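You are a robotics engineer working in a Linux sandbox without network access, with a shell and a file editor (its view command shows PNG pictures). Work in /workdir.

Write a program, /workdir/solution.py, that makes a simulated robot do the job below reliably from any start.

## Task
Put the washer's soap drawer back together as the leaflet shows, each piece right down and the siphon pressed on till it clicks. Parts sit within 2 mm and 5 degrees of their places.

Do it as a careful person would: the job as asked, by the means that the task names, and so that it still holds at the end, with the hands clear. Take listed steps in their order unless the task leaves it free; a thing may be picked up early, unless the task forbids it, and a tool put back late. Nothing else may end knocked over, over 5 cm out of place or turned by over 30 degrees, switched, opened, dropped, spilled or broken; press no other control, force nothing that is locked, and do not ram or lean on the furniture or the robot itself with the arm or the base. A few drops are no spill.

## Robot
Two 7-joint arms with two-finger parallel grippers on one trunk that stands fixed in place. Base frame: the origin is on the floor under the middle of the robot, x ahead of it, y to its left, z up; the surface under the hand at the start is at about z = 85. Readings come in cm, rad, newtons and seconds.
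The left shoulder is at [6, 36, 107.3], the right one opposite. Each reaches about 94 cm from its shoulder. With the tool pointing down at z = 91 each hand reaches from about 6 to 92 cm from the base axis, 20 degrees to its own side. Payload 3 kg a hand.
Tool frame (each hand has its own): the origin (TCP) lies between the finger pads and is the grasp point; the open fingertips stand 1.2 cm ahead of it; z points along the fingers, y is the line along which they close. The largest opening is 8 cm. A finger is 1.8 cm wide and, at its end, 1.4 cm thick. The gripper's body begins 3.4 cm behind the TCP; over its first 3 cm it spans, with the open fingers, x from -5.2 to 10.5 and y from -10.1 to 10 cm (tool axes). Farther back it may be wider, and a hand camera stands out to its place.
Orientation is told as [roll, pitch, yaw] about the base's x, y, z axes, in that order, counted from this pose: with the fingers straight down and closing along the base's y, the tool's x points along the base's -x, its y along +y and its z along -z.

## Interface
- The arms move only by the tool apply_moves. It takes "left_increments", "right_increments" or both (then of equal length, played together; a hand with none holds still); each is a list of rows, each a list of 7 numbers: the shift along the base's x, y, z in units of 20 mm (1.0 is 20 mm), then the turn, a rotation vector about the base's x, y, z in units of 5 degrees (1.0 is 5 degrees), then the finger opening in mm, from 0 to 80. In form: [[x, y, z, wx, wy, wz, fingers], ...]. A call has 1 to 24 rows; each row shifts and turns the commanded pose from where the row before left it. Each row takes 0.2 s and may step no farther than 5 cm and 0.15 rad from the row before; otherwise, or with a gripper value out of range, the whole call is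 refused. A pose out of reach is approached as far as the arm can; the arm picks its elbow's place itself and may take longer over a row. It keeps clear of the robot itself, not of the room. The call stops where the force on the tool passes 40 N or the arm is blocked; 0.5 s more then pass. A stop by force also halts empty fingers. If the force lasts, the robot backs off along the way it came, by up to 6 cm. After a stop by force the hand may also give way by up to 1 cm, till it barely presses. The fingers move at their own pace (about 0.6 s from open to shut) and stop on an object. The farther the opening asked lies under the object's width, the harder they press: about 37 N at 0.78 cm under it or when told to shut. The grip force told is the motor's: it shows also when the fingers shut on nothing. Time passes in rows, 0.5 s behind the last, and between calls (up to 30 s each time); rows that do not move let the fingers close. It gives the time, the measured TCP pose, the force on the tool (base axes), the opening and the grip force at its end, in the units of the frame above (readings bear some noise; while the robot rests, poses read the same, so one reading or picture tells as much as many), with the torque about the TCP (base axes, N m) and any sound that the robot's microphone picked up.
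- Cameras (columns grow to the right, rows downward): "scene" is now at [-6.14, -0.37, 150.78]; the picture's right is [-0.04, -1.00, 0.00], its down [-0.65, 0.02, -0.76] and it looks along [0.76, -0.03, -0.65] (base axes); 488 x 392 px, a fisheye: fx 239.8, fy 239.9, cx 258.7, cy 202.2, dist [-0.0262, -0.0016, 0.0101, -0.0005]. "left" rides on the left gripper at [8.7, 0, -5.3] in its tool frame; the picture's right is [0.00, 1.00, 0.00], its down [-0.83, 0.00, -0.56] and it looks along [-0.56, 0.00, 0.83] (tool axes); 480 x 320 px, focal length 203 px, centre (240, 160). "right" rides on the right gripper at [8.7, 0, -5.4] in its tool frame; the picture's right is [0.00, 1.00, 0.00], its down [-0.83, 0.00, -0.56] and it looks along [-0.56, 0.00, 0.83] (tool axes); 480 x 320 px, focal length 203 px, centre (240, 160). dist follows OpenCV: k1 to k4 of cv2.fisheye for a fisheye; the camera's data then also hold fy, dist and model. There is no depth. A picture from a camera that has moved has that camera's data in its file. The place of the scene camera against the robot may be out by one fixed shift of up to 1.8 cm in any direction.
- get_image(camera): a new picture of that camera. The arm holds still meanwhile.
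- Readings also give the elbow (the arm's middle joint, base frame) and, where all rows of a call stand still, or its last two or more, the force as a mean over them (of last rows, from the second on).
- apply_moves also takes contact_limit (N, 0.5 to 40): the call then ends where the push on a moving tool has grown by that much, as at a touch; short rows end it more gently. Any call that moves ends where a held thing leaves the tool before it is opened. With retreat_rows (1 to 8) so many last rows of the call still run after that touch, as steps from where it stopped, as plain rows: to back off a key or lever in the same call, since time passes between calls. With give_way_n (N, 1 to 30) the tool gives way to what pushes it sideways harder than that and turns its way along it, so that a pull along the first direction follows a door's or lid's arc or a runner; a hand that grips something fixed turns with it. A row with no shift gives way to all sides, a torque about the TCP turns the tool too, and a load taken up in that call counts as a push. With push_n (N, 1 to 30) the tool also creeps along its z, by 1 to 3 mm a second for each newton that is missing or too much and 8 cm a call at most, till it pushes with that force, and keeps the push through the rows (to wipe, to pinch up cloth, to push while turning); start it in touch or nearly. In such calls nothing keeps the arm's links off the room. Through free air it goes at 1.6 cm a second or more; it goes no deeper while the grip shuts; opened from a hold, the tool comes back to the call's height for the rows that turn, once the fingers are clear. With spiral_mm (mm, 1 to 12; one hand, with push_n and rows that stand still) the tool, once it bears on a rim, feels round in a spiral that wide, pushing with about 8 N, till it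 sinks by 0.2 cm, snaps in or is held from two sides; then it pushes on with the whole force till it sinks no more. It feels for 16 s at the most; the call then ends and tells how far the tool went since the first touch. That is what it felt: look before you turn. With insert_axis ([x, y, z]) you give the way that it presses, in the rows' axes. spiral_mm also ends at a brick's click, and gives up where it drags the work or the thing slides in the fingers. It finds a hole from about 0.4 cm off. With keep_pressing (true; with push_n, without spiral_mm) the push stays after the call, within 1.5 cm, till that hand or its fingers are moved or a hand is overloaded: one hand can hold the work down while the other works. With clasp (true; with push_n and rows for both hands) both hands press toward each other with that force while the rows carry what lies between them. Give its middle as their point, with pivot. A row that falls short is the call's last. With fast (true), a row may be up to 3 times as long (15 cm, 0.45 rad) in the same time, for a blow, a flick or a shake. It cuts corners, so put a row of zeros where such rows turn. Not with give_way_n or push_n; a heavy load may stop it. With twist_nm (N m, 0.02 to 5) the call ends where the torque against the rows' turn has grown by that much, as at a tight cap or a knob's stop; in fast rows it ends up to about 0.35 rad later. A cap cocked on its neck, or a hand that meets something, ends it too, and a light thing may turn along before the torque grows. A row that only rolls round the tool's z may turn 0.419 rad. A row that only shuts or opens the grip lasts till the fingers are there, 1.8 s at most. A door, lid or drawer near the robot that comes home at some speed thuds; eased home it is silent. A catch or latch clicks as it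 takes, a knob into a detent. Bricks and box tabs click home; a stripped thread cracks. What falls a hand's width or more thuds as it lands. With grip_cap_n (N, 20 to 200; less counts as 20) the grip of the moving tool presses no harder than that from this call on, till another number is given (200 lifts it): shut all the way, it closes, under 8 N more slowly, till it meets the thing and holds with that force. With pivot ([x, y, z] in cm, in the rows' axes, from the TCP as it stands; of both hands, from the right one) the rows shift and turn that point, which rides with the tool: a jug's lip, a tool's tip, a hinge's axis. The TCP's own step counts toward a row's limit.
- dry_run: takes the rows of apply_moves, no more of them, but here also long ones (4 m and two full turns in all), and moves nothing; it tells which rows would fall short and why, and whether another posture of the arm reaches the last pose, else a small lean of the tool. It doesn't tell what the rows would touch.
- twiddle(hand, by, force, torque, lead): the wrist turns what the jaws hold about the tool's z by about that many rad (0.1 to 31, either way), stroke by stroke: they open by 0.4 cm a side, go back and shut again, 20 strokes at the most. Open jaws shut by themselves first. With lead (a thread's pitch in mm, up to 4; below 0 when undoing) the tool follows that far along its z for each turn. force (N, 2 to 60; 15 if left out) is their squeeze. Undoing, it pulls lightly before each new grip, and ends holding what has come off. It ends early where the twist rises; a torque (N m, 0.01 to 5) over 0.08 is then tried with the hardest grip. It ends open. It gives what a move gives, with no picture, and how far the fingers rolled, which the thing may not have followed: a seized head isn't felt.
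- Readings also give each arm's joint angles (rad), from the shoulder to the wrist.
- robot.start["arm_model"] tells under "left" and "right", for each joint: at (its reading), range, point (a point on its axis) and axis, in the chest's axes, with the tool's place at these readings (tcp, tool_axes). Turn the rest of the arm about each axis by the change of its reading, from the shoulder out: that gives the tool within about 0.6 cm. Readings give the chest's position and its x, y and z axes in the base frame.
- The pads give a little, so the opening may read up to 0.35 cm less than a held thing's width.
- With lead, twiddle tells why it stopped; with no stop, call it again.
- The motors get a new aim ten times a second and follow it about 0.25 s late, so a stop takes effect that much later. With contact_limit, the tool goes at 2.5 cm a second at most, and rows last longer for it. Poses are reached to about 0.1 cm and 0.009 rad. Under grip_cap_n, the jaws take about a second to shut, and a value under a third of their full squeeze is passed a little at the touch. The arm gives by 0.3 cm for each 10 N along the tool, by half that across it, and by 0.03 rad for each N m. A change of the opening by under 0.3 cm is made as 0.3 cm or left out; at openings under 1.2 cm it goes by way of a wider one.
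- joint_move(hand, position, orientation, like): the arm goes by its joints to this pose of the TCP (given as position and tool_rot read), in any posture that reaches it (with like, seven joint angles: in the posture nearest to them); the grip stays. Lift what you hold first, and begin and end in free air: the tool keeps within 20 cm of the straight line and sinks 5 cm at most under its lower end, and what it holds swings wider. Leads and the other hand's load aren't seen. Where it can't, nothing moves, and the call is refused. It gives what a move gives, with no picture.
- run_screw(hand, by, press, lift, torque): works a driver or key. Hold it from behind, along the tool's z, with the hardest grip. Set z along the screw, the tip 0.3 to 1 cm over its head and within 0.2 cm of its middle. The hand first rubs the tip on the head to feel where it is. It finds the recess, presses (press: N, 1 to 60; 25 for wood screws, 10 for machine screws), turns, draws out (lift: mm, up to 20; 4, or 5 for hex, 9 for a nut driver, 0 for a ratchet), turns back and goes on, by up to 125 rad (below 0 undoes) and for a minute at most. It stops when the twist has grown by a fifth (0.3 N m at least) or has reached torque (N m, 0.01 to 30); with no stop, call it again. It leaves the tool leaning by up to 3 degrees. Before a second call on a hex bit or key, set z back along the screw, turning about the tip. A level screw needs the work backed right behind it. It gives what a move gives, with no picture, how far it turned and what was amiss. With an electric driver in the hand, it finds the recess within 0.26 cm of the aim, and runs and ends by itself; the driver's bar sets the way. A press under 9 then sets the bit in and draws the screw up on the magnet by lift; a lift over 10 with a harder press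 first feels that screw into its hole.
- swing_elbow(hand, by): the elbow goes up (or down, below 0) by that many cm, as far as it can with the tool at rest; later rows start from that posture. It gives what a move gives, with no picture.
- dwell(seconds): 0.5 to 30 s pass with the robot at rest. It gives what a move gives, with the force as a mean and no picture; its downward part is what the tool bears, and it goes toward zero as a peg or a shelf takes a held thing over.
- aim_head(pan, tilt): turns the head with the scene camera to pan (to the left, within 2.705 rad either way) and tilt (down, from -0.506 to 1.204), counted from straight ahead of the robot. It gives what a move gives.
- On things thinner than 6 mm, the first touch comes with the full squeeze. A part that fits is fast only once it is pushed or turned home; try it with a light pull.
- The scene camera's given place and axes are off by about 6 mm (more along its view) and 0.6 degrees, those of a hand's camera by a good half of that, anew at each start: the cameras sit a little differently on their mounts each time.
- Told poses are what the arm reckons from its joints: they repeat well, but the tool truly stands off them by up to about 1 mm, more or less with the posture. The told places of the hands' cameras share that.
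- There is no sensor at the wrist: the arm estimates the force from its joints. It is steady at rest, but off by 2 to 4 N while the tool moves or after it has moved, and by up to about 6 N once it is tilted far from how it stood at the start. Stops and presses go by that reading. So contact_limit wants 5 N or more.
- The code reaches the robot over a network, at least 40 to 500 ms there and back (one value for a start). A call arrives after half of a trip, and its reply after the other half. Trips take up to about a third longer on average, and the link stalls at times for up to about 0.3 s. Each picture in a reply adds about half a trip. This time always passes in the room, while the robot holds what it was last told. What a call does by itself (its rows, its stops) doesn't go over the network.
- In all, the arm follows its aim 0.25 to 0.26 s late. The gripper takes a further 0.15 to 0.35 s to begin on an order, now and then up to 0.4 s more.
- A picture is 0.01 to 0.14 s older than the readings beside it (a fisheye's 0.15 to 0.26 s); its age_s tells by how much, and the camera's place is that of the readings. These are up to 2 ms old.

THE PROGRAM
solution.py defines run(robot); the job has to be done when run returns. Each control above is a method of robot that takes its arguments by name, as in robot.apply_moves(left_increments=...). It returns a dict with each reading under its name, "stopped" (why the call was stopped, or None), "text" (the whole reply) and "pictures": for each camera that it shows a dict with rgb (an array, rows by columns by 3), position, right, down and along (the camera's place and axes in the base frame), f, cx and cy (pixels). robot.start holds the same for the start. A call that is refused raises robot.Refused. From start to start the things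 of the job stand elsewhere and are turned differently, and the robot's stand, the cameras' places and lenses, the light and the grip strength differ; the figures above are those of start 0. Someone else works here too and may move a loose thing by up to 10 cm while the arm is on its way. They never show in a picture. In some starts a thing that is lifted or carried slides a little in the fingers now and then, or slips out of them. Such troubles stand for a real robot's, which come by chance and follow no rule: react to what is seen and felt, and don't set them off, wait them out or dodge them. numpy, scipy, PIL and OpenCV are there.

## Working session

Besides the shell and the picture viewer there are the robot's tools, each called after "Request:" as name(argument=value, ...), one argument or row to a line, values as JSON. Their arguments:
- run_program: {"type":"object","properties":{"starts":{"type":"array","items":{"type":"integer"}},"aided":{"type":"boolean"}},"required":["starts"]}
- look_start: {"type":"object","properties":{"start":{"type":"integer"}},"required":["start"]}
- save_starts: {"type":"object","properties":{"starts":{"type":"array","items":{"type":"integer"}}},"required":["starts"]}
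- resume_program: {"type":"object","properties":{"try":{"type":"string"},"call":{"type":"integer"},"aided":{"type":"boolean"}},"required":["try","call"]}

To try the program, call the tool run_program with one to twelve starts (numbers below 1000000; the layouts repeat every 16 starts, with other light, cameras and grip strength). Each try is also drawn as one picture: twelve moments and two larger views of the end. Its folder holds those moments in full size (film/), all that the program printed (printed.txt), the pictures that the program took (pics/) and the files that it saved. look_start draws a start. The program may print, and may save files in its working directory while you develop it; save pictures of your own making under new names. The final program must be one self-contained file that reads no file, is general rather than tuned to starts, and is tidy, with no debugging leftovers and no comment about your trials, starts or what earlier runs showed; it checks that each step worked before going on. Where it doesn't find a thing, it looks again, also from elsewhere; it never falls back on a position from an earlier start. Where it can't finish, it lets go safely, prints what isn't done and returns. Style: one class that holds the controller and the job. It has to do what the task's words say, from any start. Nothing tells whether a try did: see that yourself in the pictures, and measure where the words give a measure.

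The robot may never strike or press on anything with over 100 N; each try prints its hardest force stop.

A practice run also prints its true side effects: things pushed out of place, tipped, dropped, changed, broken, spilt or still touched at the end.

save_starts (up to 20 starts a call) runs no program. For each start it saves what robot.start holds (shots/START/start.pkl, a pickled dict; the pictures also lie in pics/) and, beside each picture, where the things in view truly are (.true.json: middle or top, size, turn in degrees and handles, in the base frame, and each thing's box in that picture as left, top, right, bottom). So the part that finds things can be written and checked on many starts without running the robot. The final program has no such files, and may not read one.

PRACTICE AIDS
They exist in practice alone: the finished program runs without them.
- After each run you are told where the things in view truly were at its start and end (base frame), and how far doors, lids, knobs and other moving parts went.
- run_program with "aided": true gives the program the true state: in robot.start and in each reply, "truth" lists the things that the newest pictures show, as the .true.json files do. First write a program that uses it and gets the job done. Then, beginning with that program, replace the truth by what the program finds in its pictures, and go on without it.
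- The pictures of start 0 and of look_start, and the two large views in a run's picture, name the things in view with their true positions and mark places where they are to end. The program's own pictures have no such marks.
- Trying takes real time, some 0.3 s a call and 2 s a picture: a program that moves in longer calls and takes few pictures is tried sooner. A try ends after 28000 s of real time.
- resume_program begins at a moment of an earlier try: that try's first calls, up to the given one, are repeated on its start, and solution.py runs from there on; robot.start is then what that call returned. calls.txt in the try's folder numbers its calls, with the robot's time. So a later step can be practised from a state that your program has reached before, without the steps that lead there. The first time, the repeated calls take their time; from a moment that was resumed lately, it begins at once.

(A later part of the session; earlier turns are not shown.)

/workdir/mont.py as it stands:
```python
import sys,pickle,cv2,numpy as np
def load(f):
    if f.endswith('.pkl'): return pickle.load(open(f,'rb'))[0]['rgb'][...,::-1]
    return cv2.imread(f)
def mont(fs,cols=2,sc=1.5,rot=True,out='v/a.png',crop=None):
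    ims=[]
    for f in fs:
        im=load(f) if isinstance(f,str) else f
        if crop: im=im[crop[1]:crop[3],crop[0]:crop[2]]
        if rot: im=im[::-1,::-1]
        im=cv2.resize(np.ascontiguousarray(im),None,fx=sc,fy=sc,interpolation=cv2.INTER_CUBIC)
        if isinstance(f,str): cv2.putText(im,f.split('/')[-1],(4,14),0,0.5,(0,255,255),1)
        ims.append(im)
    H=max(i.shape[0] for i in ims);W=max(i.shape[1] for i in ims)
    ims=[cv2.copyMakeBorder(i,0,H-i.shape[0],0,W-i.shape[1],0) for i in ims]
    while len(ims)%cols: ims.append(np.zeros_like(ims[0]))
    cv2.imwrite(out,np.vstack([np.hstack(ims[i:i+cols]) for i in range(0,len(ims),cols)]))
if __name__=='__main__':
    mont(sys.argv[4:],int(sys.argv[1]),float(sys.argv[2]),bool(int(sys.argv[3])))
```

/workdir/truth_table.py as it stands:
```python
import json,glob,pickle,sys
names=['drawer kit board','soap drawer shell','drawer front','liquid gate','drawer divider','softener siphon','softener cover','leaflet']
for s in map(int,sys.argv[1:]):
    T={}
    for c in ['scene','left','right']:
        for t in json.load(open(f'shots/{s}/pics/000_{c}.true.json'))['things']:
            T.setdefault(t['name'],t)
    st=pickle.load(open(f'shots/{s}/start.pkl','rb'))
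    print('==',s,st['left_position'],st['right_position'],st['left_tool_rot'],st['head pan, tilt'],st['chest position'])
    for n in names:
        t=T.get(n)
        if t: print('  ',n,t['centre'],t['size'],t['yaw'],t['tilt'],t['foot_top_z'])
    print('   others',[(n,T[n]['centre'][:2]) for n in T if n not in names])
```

View /workdir/v/a.png

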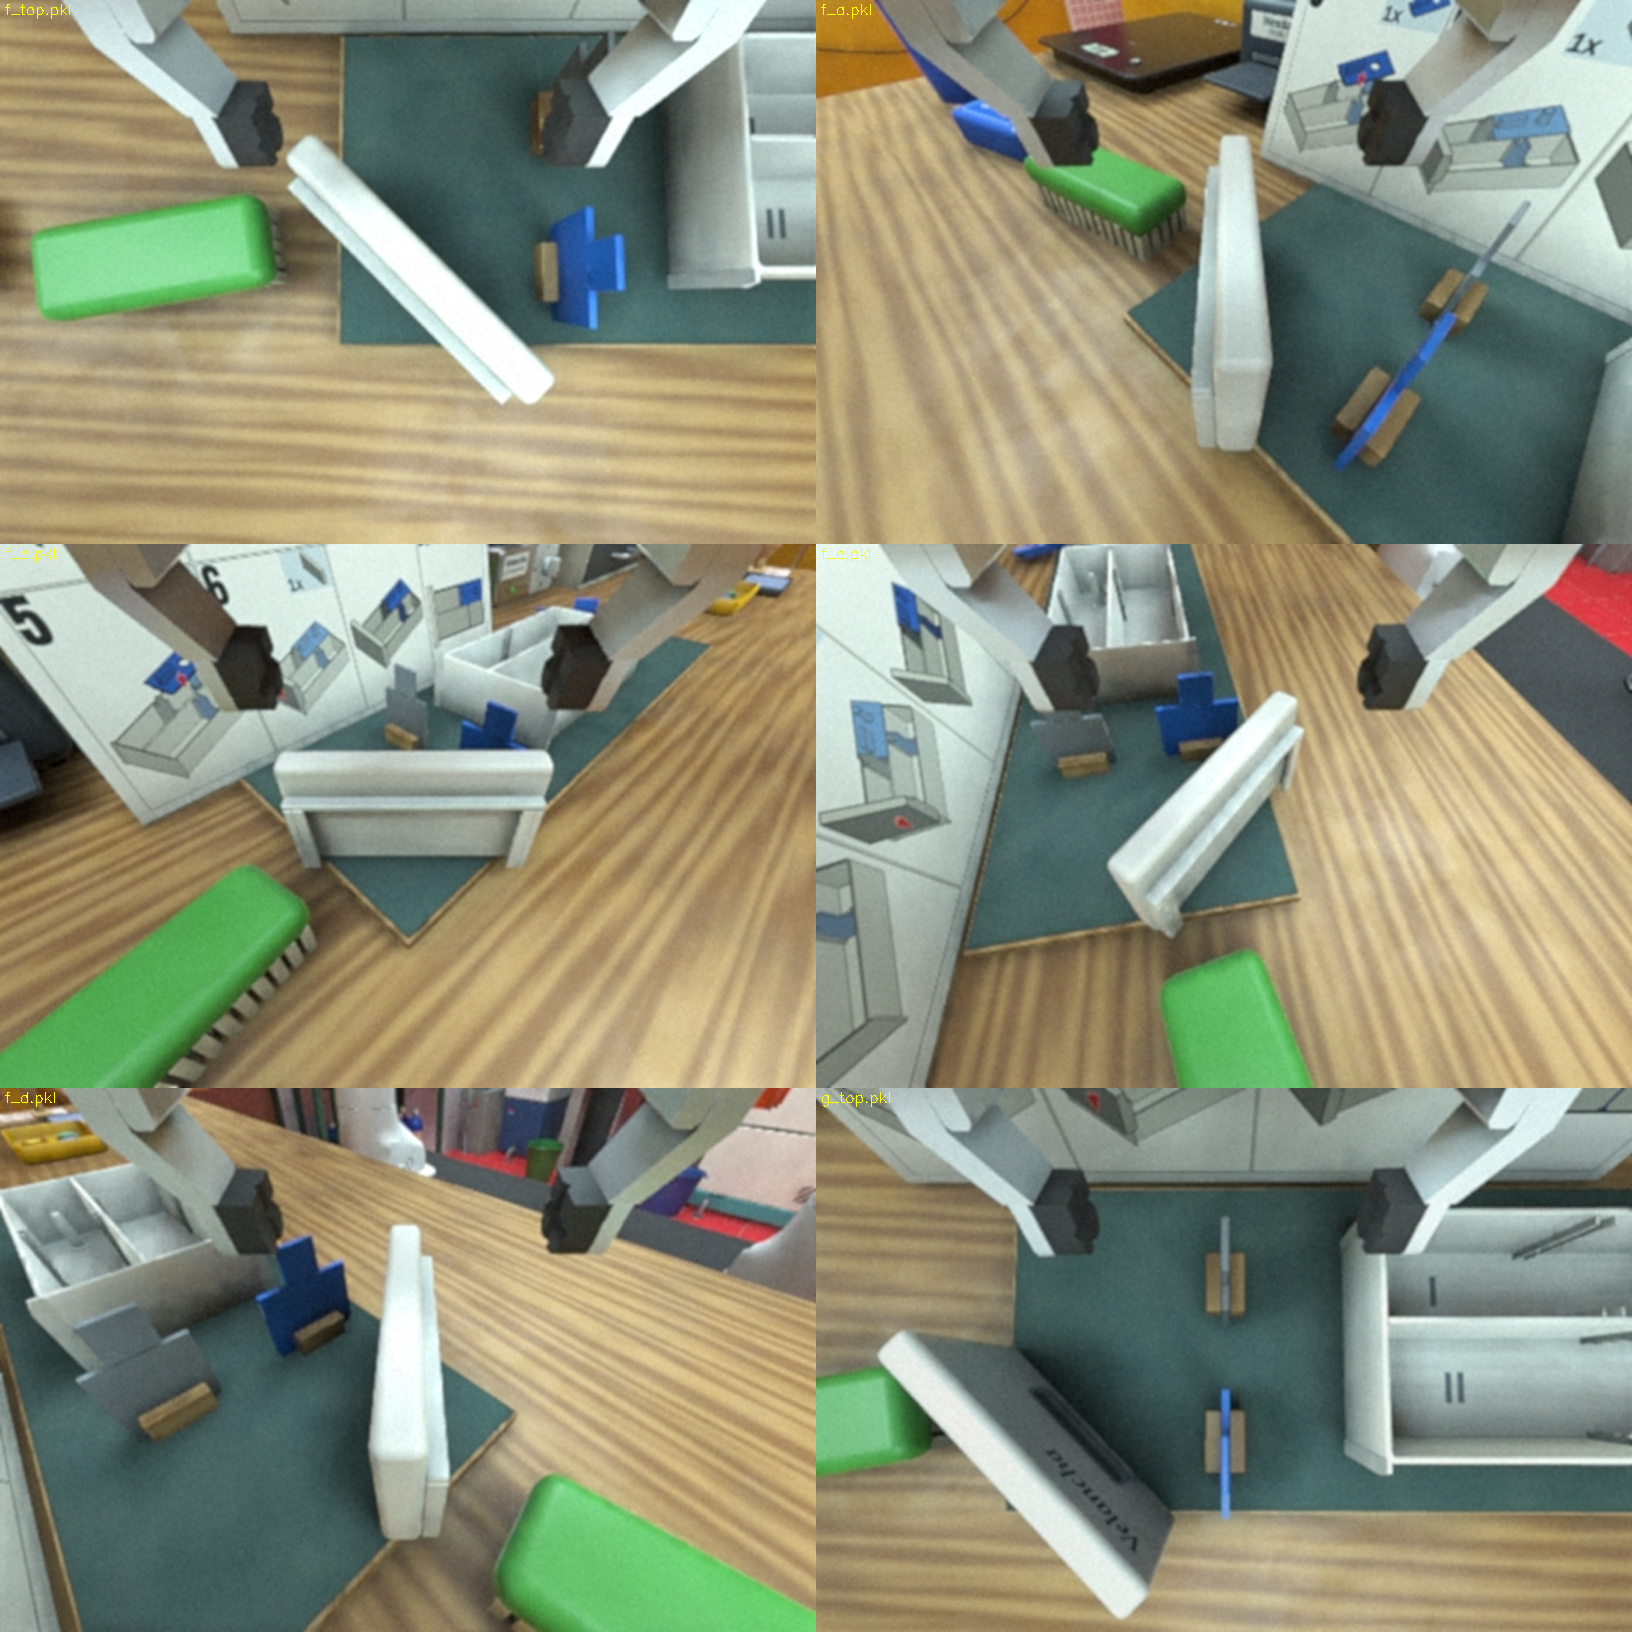

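View /workdir/v/b.png

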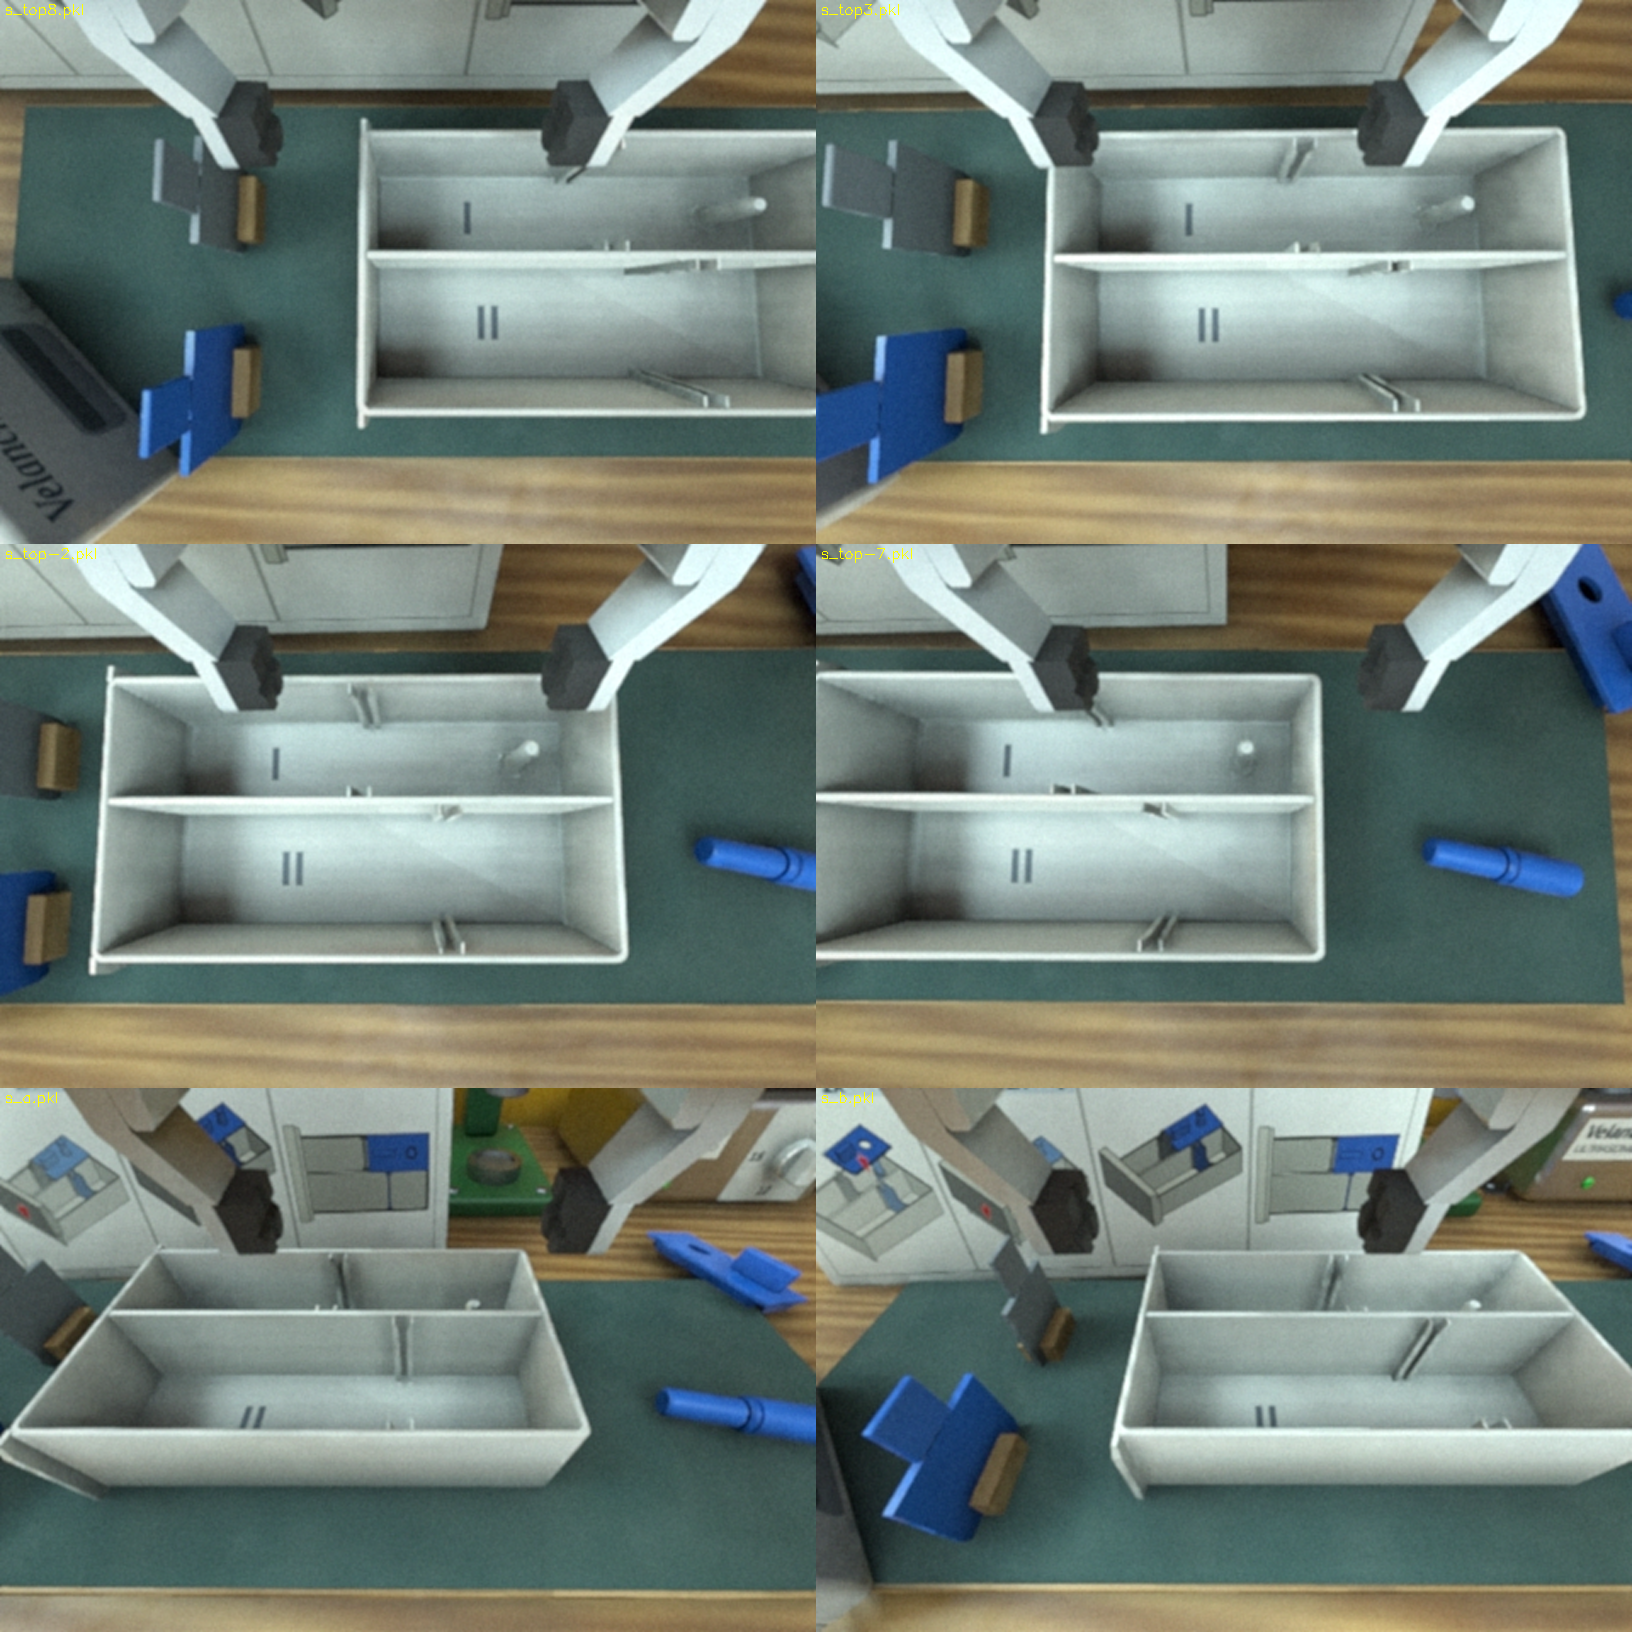

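```bash
cd /workdir; python3 -c "
from mont import *
d='runs/004_start0/'
mont([d+n+'.pkl' for n in 'c_top c_a c_b p_top p_a p_b p_c s_e s_d'.split()],3,2.2,True,crop=(120,60,360,280))
"
```

```text
(no output)
```

View /workdir/v/a.png

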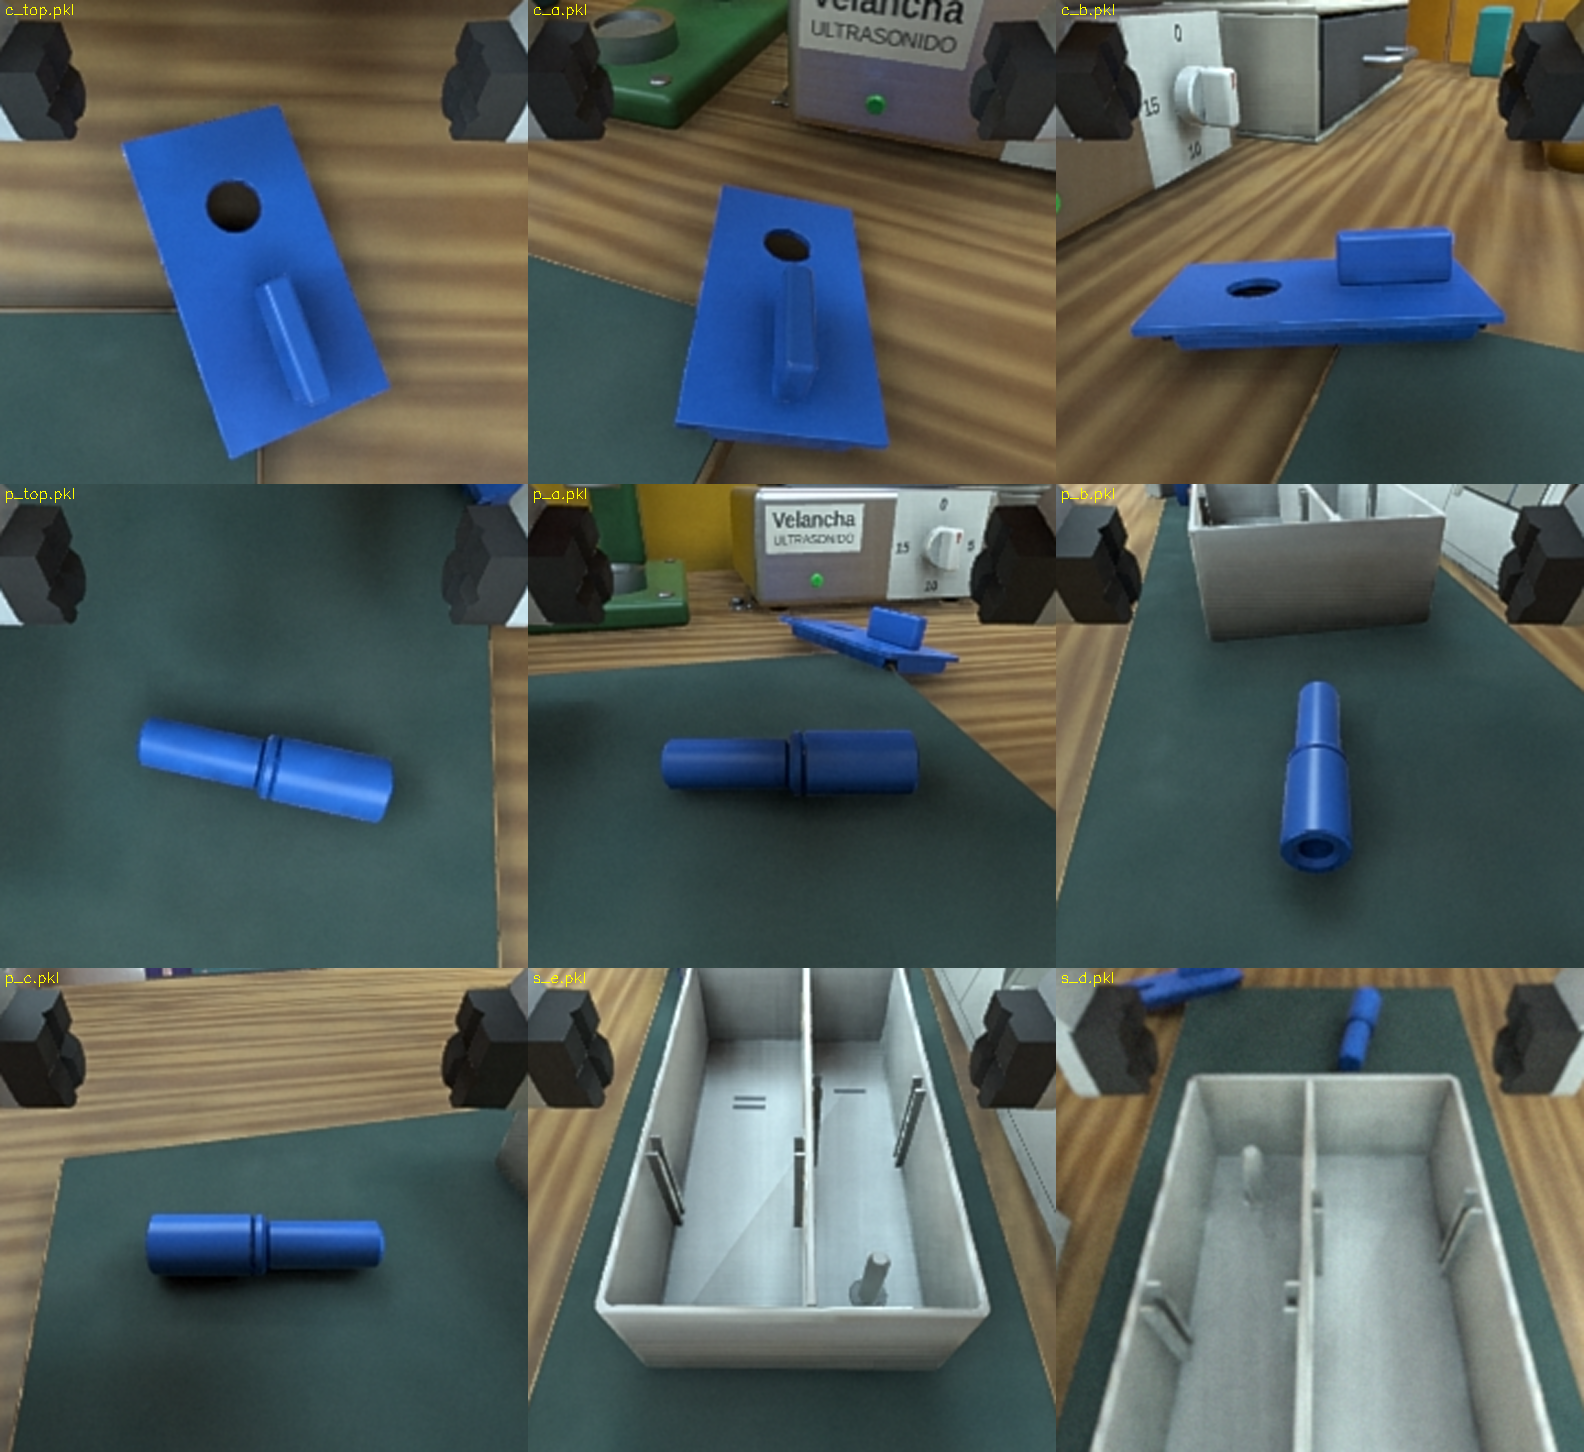

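View /workdir/runs/004_start0/film.png

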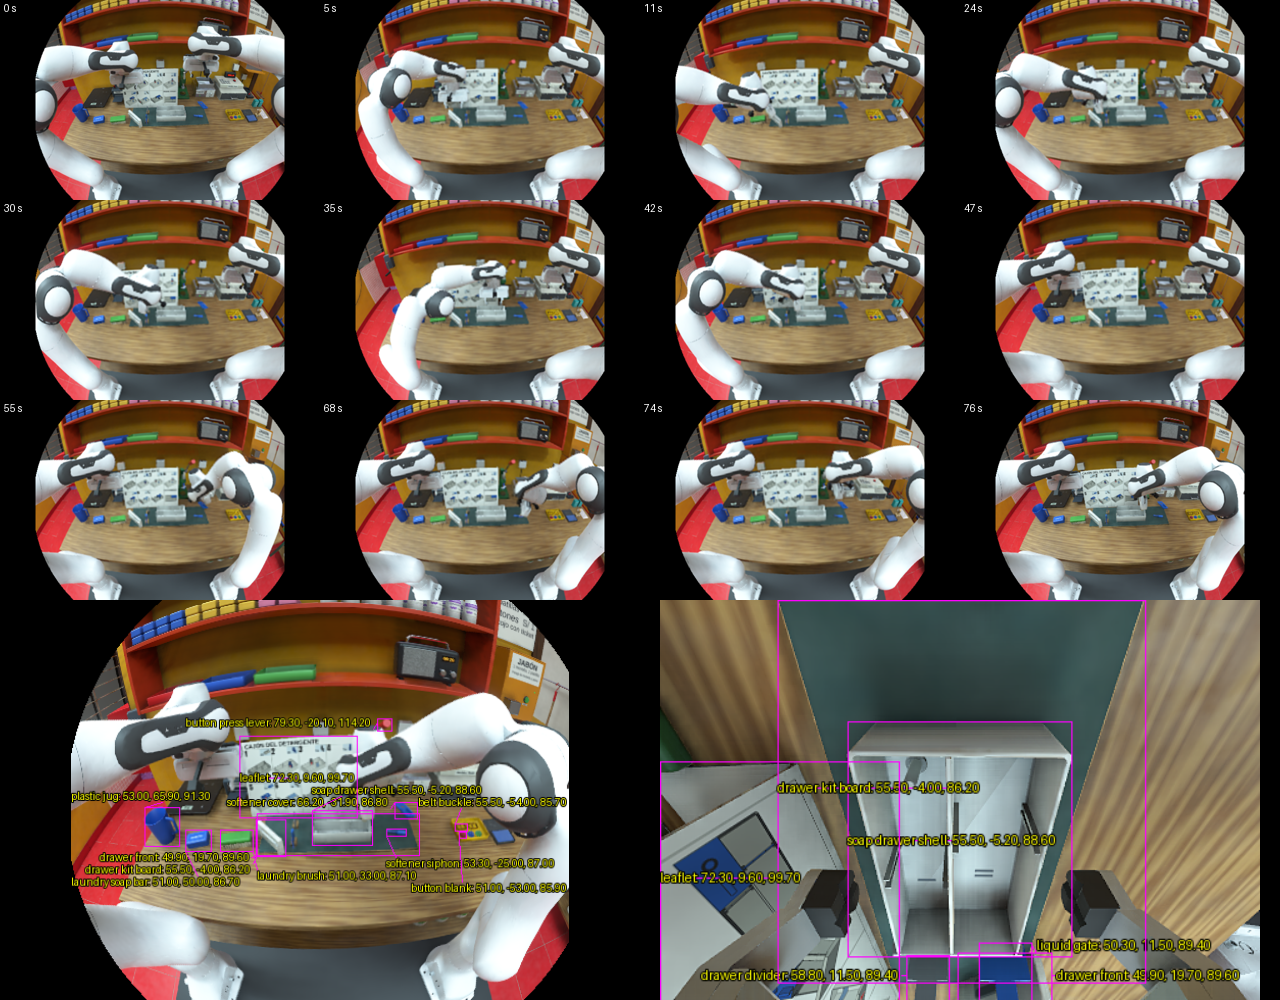

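```bash
cd /workdir
cat > meas.py <<'E'
import pickle,numpy as np,cv2
from scipy.spatial.transform import Rotation as Rot
from scipy.optimize import least_squares
from scipy.ndimage import map_coordinates,gaussian_filter
def load(f): return pickle.load(open(f,'rb'))[0]
def cam(p,d=np.zeros(6)):
    R=np.array([p['right'],p['down'],p['along']]).T
    u,_,vt=np.linalg.svd(R);R=u@vt
    return R@Rot.from_rotvec(d[3:6]).as_matrix(),np.array(p['position'])+R@d[:3]
def proj(p,X,d=np.zeros(6)):
    R,c=cam(p,d); Y=(np.asarray(X)-c)@R
    f=p['f']*(1+(d[6] if len(d)>6 else 0))
    return np.stack([p['cx']-.5+f*Y[...,0]/Y[...,2],p['cy']-.5+f*Y[...,1]/Y[...,2]],-1)
def rect(p,o,u,v,ur,vr,d=np.zeros(6),s=60,grid=1.0,gain=None):
    a=np.arange(ur[0],ur[1],1/s);b=np.arange(vr[0],vr[1],1/s)
    X=np.array(o)+a[None,:,None]*np.array(u)+b[:,None,None]*np.array(v)
    q=proj(p,X,d).astype(np.float32)
    im=cv2.remap(np.ascontiguousarray(p['rgb'][...,::-1]),q[...,0],q[...,1],cv2.INTER_CUBIC)
    if gain: im=np.clip((im.astype(float)-gain[0])*255/(gain[1]-gain[0]),0,255).astype(np.uint8)
    if grid:
      for x in np.arange(np.ceil(ur[0]/grid)*grid,ur[1],grid):
        i=int(round((x-ur[0])*s))
        cv2.putText(im,'%g'%round(x,2),(i+2,12),0,.4,(0,255,255),1)
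        for y in np.arange(np.ceil(vr[0]/grid)*grid,vr[1],grid):
            j=int(round((y-vr[0])*s)); cv2.drawMarker(im,(i,j),(0,0,255),cv2.MARKER_CROSS,7,1)
      for y in np.arange(np.ceil(vr[0]/grid)*grid,vr[1],grid):
        cv2.putText(im,'%g'%round(y,2),(0,int((y-vr[0])*s)-2),0,.4,(0,255,255),1)
    return im
E
python3 -c "
from meas import *
d='runs/004_start0/'
ims=[rect(load(d+n+'.pkl'),[55.5,-5.2,91.1],[0,-1,0],[-1,0,0],(-11,11),(-7,7),s=60) for n in ['s_top-2','s_top3']]
cv2.imwrite('v/a.png',np.vstack(ims))
"
python3 - <<'E'
import pickle,numpy as np
from scipy.spatial.transform import Rotation as Rot
R0=np.diag([-1.,1,-1])
for s in range(6):
    st=pickle.load(open(f'/workdir/shots/{s}/start.pkl','rb'))
    for h in('left','right'):
        p=st['pictures'][h];R=Rot.from_euler('xyz',st[h+'_tool_rot']).as_matrix()@R0
        print(s,h,np.round(R.T@(p['position']-st[h+'_position']),2),np.round(R.T@p['along'],4),np.round(R.T@p['right'],4),p['f'],p['cx'],p['cy'],p['rgb'].shape, [k for k in p if k in('dist','fy')])
    p=st['pictures']['scene'];print({k:v for k,v in p.items() if k in('position','f','cx','cy','dist')})
E
```

```text
0 left [ 8.56  0.07 -5.41] [-5.622e-01  8.000e-04  8.271e-01] [ 9.e-04  1.e+00 -4.e-04] 203.0 240.0 160.0 (320, 480, 3) []
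0 right [ 8.58 -0.05 -5.28] [-5.613e-01  5.000e-04  8.277e-01] [ 5.e-04  1.e+00 -3.e-04] 203.0 240.0 160.0 (320, 480, 3) []
{'position': array([ -6.14,  -0.37, 150.78]), 'f': 239.8, 'cx': 258.7, 'cy': 202.2, 'dist': array([-0.0262, -0.0016,  0.0101, -0.0005])}
1 left [ 8.7   0.14 -5.41] [-0.5624 -0.0013  0.8268] [-1.4e-03  1.0e+00  6.0e-04] 203.0 240.0 160.0 (320, 480, 3) []
1 right [ 8.59  0.06 -5.32] [-0.5628 -0.0015  0.8266] [-1.7e-03  1.0e+00  7.0e-04] 203.0 240.0 160.0 (320, 480, 3) []
{'position': array([ -5.73,   1.04, 151.72]), 'f': 239.8, 'cx': 258.7, 'cy': 202.2, 'dist': array([-0.0262, -0.0016,  0.0101, -0.0005])}
2 left [ 8.56 -0.06 -5.41] [-5.628e-01  2.000e-04  8.266e-01] [-2.e-04  1.e+00 -5.e-04] 203.0 240.0 160.0 (320, 480, 3) []
2 right [ 8.7  -0.07 -5.31] [-5.620e-01  2.000e-04  8.271e-01] [-8.e-04  1.e+00 -8.e-04] 203.0 240.0 160.0 (320, 480, 3) []
{'position': array([ -5.74,   0.69, 151.64]), 'f': 239.8, 'cx': 258.7, 'cy': 202.2, 'dist': array([-0.0262, -0.0016,  0.0101, -0.0005])}
3 left [ 8.69  0.15 -5.41] [-5.636e-01  8.000e-04  8.260e-01] [-8.0e-04  1.0e+00 -1.6e-03] 203.0 240.0 160.0 (320, 480, 3) []
3 right [ 8.43  0.03 -5.07] [-0.5636  0.0009  0.8261] [-0.001   1.     -0.0018] 203.0 240.0 160.0 (320, 480, 3) []
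{'position': array([ -7.14,  -1.91, 149.5 ]), 'f': 239.8, 'cx': 258.7, 'cy': 202.2, 'dist': array([-0.0262, -0.0016,  0.0101, -0.0005])}
4 left [ 8.78  0.09 -5.44] [-5.619e-01  8.000e-04  8.272e-01] [-4.0e-04  1.0e+00 -1.3e-03] 203.0 240.0 160.0 (320, 480, 3) []
4 right [ 8.63  0.1  -5.27] [-5.621e-01  8.000e-04  8.271e-01] [-6.0e-04  1.0e+00 -1.4e-03] 203.0 240.0 160.0 (320, 480, 3) []
{'position': array([ -7.41,  -1.26, 148.99]), 'f': 239.8, 'cx': 258.7, 'cy': 202.2, 'dist': array([-0.0262, -0.0016,  0.0101, -0.0005])}
5 left [ 8.73 -0.15 -5.45] [-5.636e-01 -3.000e-04  8.261e-01] [-1.3e-03  1.0e+00 -4.0e-04] 203.0 240.0 160.0 (320, 480, 3) []
5 right [ 8.75  0.04 -5.28] [-0.5632 -0.0009  0.8264] [-1.9e-03  1.0e+00 -1.0e-04] 203.0 240.0 160.0 (320, 480, 3) []
{'position': array([ -7.13,  -0.85, 149.28]), 'f': 239.8, 'cx': 258.7, 'cy': 202.2, 'dist': array([-0.0262, -0.0016,  0.0101, -0.0005])}
```

View /workdir/v/a.png

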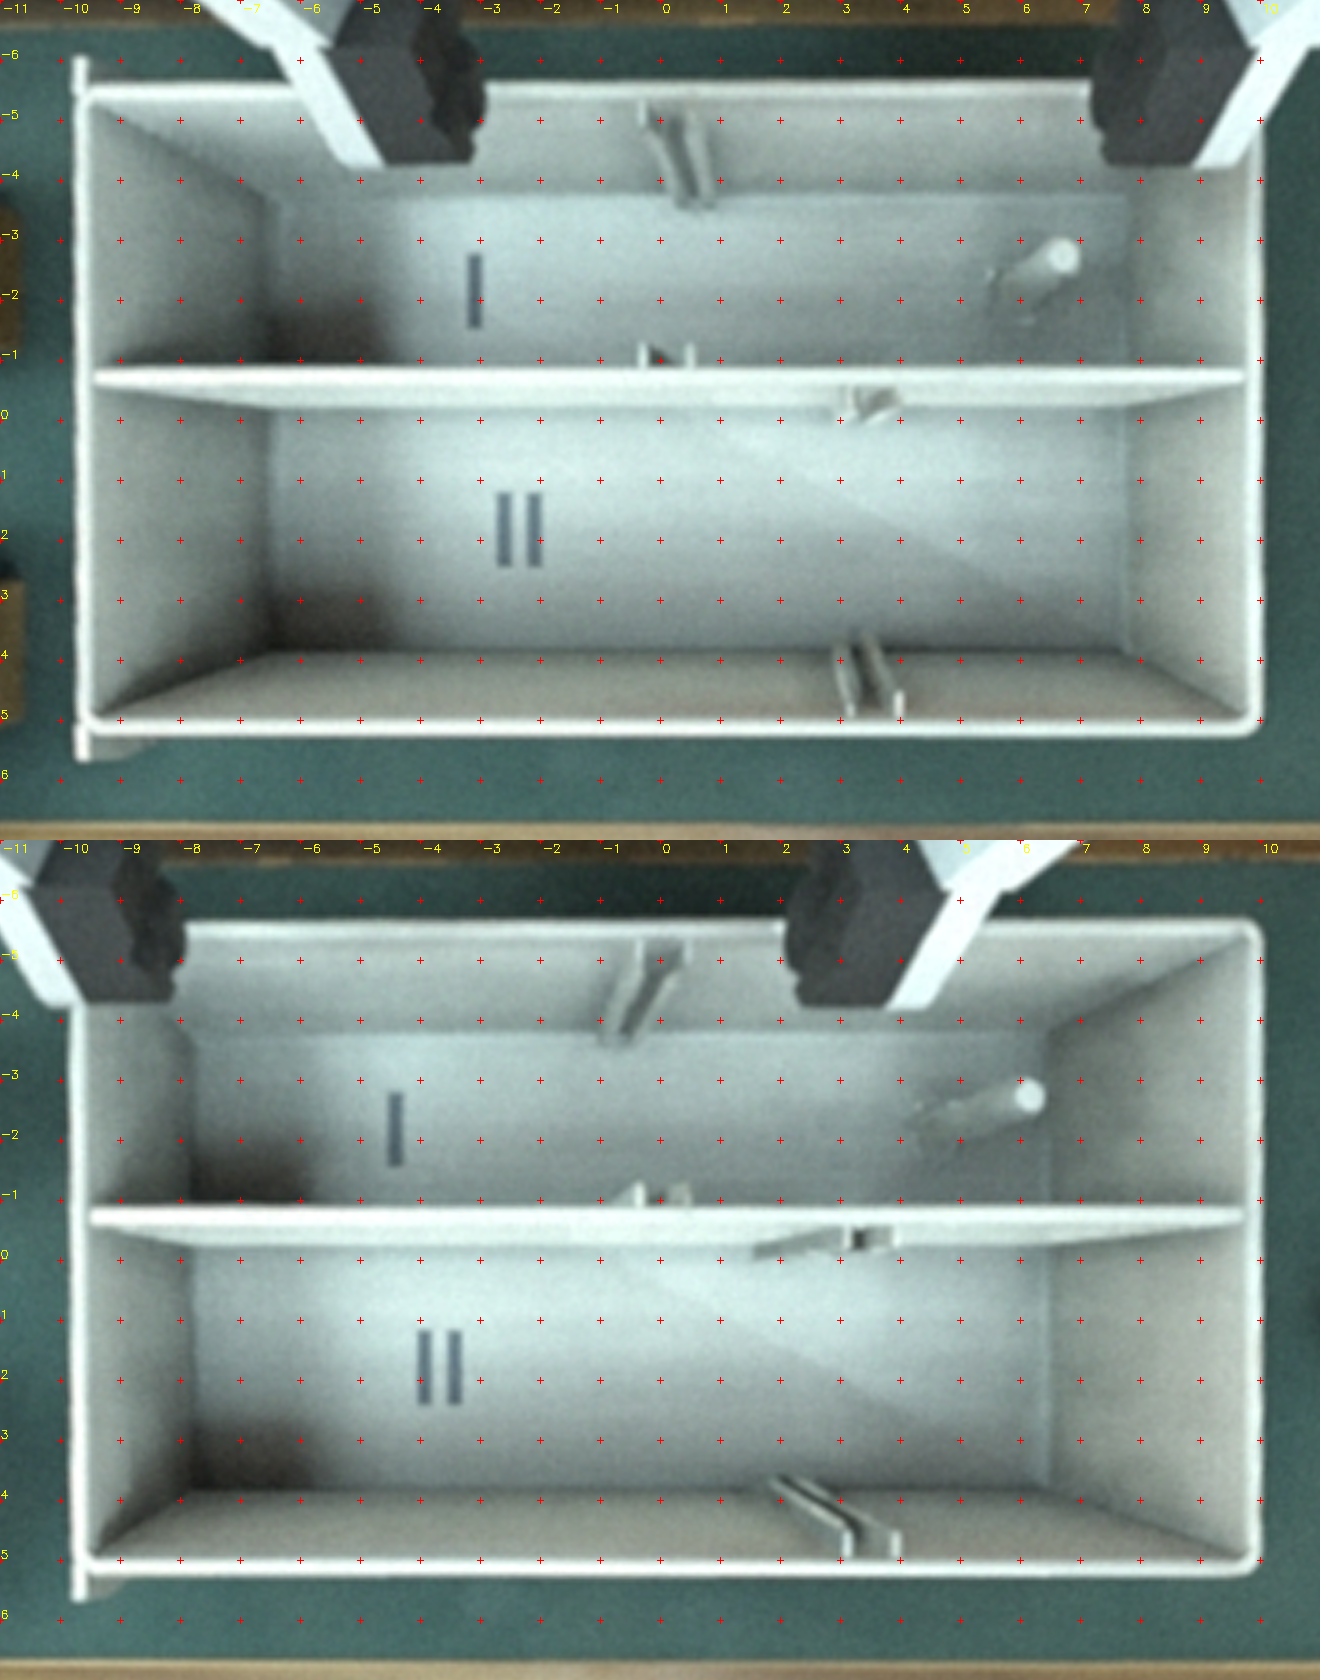

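```bash
cd /workdir; cat >> meas.py <<'E'

def finger_mask(q):
    u,v=q[...,0],q[...,1]
    return (v>215)&(np.abs(u-240)>70)&(np.abs(u-240)<125+(v-215)*1.0)
def seg(a,b,n):
    a,b=np.array(a,float),np.array(b,float);t=(np.arange(n)+.5)/n
    return a+t[:,None]*(b-a),np.tile((b-a)/np.linalg.norm(b-a),(n,1))
def box_hit(c,X,lo,hi,eps=0.05):
    d=X-c;L=np.linalg.norm(d,axis=1);d=d/L[:,None]
    with np.errstate(all='ignore'):
        t1=(np.array(lo)-c)/d;t2=(np.array(hi)-c)/d
    tn=np.minimum(t1,t2).max(1);tf=np.maximum(t1,t2).min(1)
    return (tn<tf-1e-3)&(tn<L-eps)&(tf>0)
def search(img,q,n,R,mode,thr):
    # mode +1: rising along n, -1 falling, 2 bright ridge, -2 dark ridge
    s=np.arange(-R-2,R+2.01,.25);t=np.stack([-n[:,1],n[:,0]],1)
    P=0
    for k in(-1,0,1):
        z=q[:,None]+s[None,:,None]*n[:,None]+k*t[:,None]
        P=P+map_coordinates(img,[z[...,1],z[...,0]],order=1,mode='nearest')/3
    from scipy.ndimage import gaussian_filter1d as g1
    G1=g1(P,2.4,axis=1,order=1)*4; G2=-g1(P,4,axis=1,order=2)*16
    G=np.where((np.abs(mode)==1)[:,None],G1,G2)*np.sign(mode)[:,None]
    W=G*np.exp(-.5*(s/R)**2);W[:,np.abs(s)>R]=-1e9
    i=W.argmax(1);r=np.arange(len(q))
    for _ in range(3): i=np.clip(i+(G[r,i+1]>G[r,i])*1-(G[r,i-1]>G[r,i])*1,2,len(s)-3)
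    a,b,c=G[r,i-1],G[r,i],G[r,i+1]
    off=s[i]+.25*np.clip(.5*(a-c)/np.minimum(a-2*b+c,-1e-9),-1,1)
    return off,(b>thr)&(np.abs(off)<R)&(b>=a)&(b>=c)
E
cat > cal0.py <<'E'
from meas import *
import sys
d='runs/004_start0/'
S=np.array([55.5,-5.2,86.1])
V=[('left',n) for n in 's_top8 s_top3 s_top-2 s_top-7 s_a s_b s_c s_d g_top g_b f_b f_c f_d'.split()]+[('right',n) for n in 's_e p_b'.split()]
P=[load(d+n+'.pkl') for h,n in V]
g=dict(ox=0,oy=0,oz=0,yaw=0,L=10,W=5.55,H=5,mid=.6,fw=6.0,I1y=4.95,I1x=2.95,I2y=4.3,I3y=3.6,I2x=-2.85,Il=.85,fl=.2,bx=9.5,bx2=9.5,by0=-26.8,by1=29.2,bz=0,bl=0,br=0)
keys=list(g); free=[k for k in keys if k not in('fl','fw','bz','oz')]
def model(g):
    L,W,H=g['L'],g['W'],g['H'];E=[]
    def add(a,b,n,out,mode,bias=0):
        X,T=seg(a,b,n);E.append((X,T,np.tile(out,(n,1)),np.full(n,mode),np.full(n,bias)))
    add([W,-9.3,H],[W,9.3,H],30,[1,0,1],-1,1);add([-W,-9.3,H],[-W,9.3,H],30,[-1,0,1],-1,1)
    add([-5,-L,H],[5,-L,H],20,[0,-1,1],-1,1);add([-5,L,H],[5,L,H],20,[0,1,1],-1,1)
    add([g['mid'],-9,H],[g['mid'],9,H],20,[1,0,0],2)
    f=g['fl']
    for x,y in((g['I1x'],g['I1y']),(g['I2x'],g['I2y']),(g['I2x'],g['I3y'])):
        add([x-.6,y,f],[x+.6,y,f],5,[0,1,0],-2)
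        for s in(-1,1): add([x+s*g['Il'],y-.02,f],[x+s*g['Il'],y+.02,f],2,[s,0,0],1)
    add([-g['bx'],-26,0],[-g['bx'],28,0],50,[-1,0,0],1)
    add([-9,g['by0'],0],[9,g['by0'],0],20,[0,-1,0],1)
    add([-9,g['by1'],0],[9,g['by1'],0],20,[0,1,0],1)
    X,T,O,M,B=[np.concatenate(z) for z in zip(*E)]
    R=Rot.from_euler('z',g['yaw']).as_matrix()
    return X@R.T+S+[g['ox'],g['oy'],g['oz']],T,O,M,B,X
def unpack(x):
    h=dict(g);h.update(zip(free,x));n=len(free)
    return h,{'left':x[n:n+6],'right':x[n+6:n+12]},x[n+12:].reshape(-1,3)
x=np.r_[[g[k] for k in free],np.zeros(12+3*len(V))];x0=x.copy()
gray=[p['rgb'].astype(float).mean(2) for p in P]
def dd(c,h,e): return c[h]+np.r_[e,0,0,0]
for R in(9,6,4,3,2.5,2):
    h,c,e=unpack(x);X,T,O,M,B,Xl=model(h);obs=[]
    for i,((hand,n),p) in enumerate(zip(V,P)):
        D=dd(c,hand,e[i]);Rc,cc=cam(p,D);q=proj(p,X,D);t=proj(p,X+.01*T,D)-q;t/=np.linalg.norm(t,axis=1)[:,None]
        nn=np.stack([-t[:,1],t[:,0]],1);o=proj(p,X+.01*O*[1,1,0],D)-q;nn*=np.sign((nn*o).sum(1))[:,None]
        ok=(q>6).all(1)&(q<[474,314]).all(1)&~finger_mask(q)&((X-cc)@Rc[:,2]>3)&(np.linalg.norm(X-cc,axis=1)<32)
        cl=cc-S
        for lo,hi in[([-5.55,-10,0],[-5.3,10,5]),([5.3,-10,0],[5.55,10,5]),([.5,-10,0],[.75,10,5]),([-6,9.75,0],[6,10,5]),([-5.55,-10,0],[5.55,-9.75,5])]:
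            ok&=~box_hit(cl,Xl,np.array(lo)+.03,np.array(hi)-.03,.3)
        ok&=~((B>0)&(((cl-Xl)*O*[1,1,0]).sum(1)>-.5))
        if R>4: ok&=(M!=-2)
        off,good=search(gray[i],q,nn,R,M,2.5)
        k=ok&good;obs.append((k,q[k]+off[k,None]*nn[k],nn[k]))
    def res(x,split=False):
        h,c,e=unpack(x);X,T,O,M,B,_=model(h);r=[]
        for i,((hand,n),p) in enumerate(zip(V,P)):
            k,z,nn=obs[i];r.append(((proj(p,X[k],dd(c,hand,e[i]))-z)*nn).sum(1)+B[k]*h['bl' if hand=='left' else 'br'])
        if split:return r
        r=np.concatenate(r);r=np.sign(r)*np.sqrt(np.log1p((r/.5)**2))*.5/.3
        return np.r_[r,e.ravel()/.03,(x-x0)[:len(free)]/1,np.r_[c['left'][:3],c['right'][:3]]/.3,np.r_[c['left'][3:],c['right'][3:]]/.006]
    x=least_squares(res,x,max_nfev=15).x
h,c,e=unpack(x)
print({k:round(float(v),3) for k,v in h.items()});print({k:np.round(v,4) for k,v in c.items()})
for (hand,n),r,ee in zip(V,res(x,True),e):print(n,len(r),np.round(np.median(np.abs(r)),2),np.round(ee,3))
pickle.dump((h,c,{n:dd(c,hand,ee) for (hand,n),ee in zip(V,e)}),open('cal0.pkl','wb'))
E
time python3 cal0.py
```

```text
{'ox': 0.043, 'oy': 0.007, 'oz': 0.0, 'yaw': -0.001, 'L': 10.022, 'W': 5.511, 'H': 4.913, 'mid': 0.595, 'fw': 6.0, 'I1y': 5.046, 'I1x': 3.063, 'I2y': 4.386, 'I3y': 3.695, 'I2x': -2.419, 'Il': 0.86, 'fl': 0.2, 'bx': 9.263, 'bx2': 9.5, 'by0': -26.662, 'by1': 29.041, 'bz': 0.0, 'bl': 0.448, 'br': -0.211}
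{'left': array([ 0.0557, -0.1337, -0.1121,  0.003 ,  0.0044,  0.0019]), 'right': array([-0.1294,  0.3999,  0.5096,  0.0023,  0.009 ,  0.0017])}
s_top8 150 0.13 [-0.011  0.01  -0.022]
s_top3 166 0.12 [-0.003  0.014  0.004]
s_top-2 169 0.1 [-0.027  0.018 -0.   ]
s_top-7 168 0.12 [-0.069 -0.005  0.005]
s_a 120 0.37 [-0.054 -0.036  0.066]
s_b 118 0.21 [-0.056  0.008  0.042]
s_c 127 0.12 [ 0.015 -0.132 -0.116]
s_d 133 0.16 [-0.043 -0.011 -0.034]
g_top 91 0.14 [0.159 0.007 0.006]
g_b 58 0.13 [ 0.042 -0.018 -0.02 ]
f_b 31 0.2 [0.016 0.024 0.009]
f_c 33 0.11 [0.016 0.076 0.012]
f_d 37 0.2 [0.018 0.043 0.047]
s_e 149 0.11 [-0.021 -0.073 -0.04 ]
p_b 62 0.13 [0.019 0.077 0.045]
real	0m9.779s
user	0m17.480s
sys	0m0.143s
```

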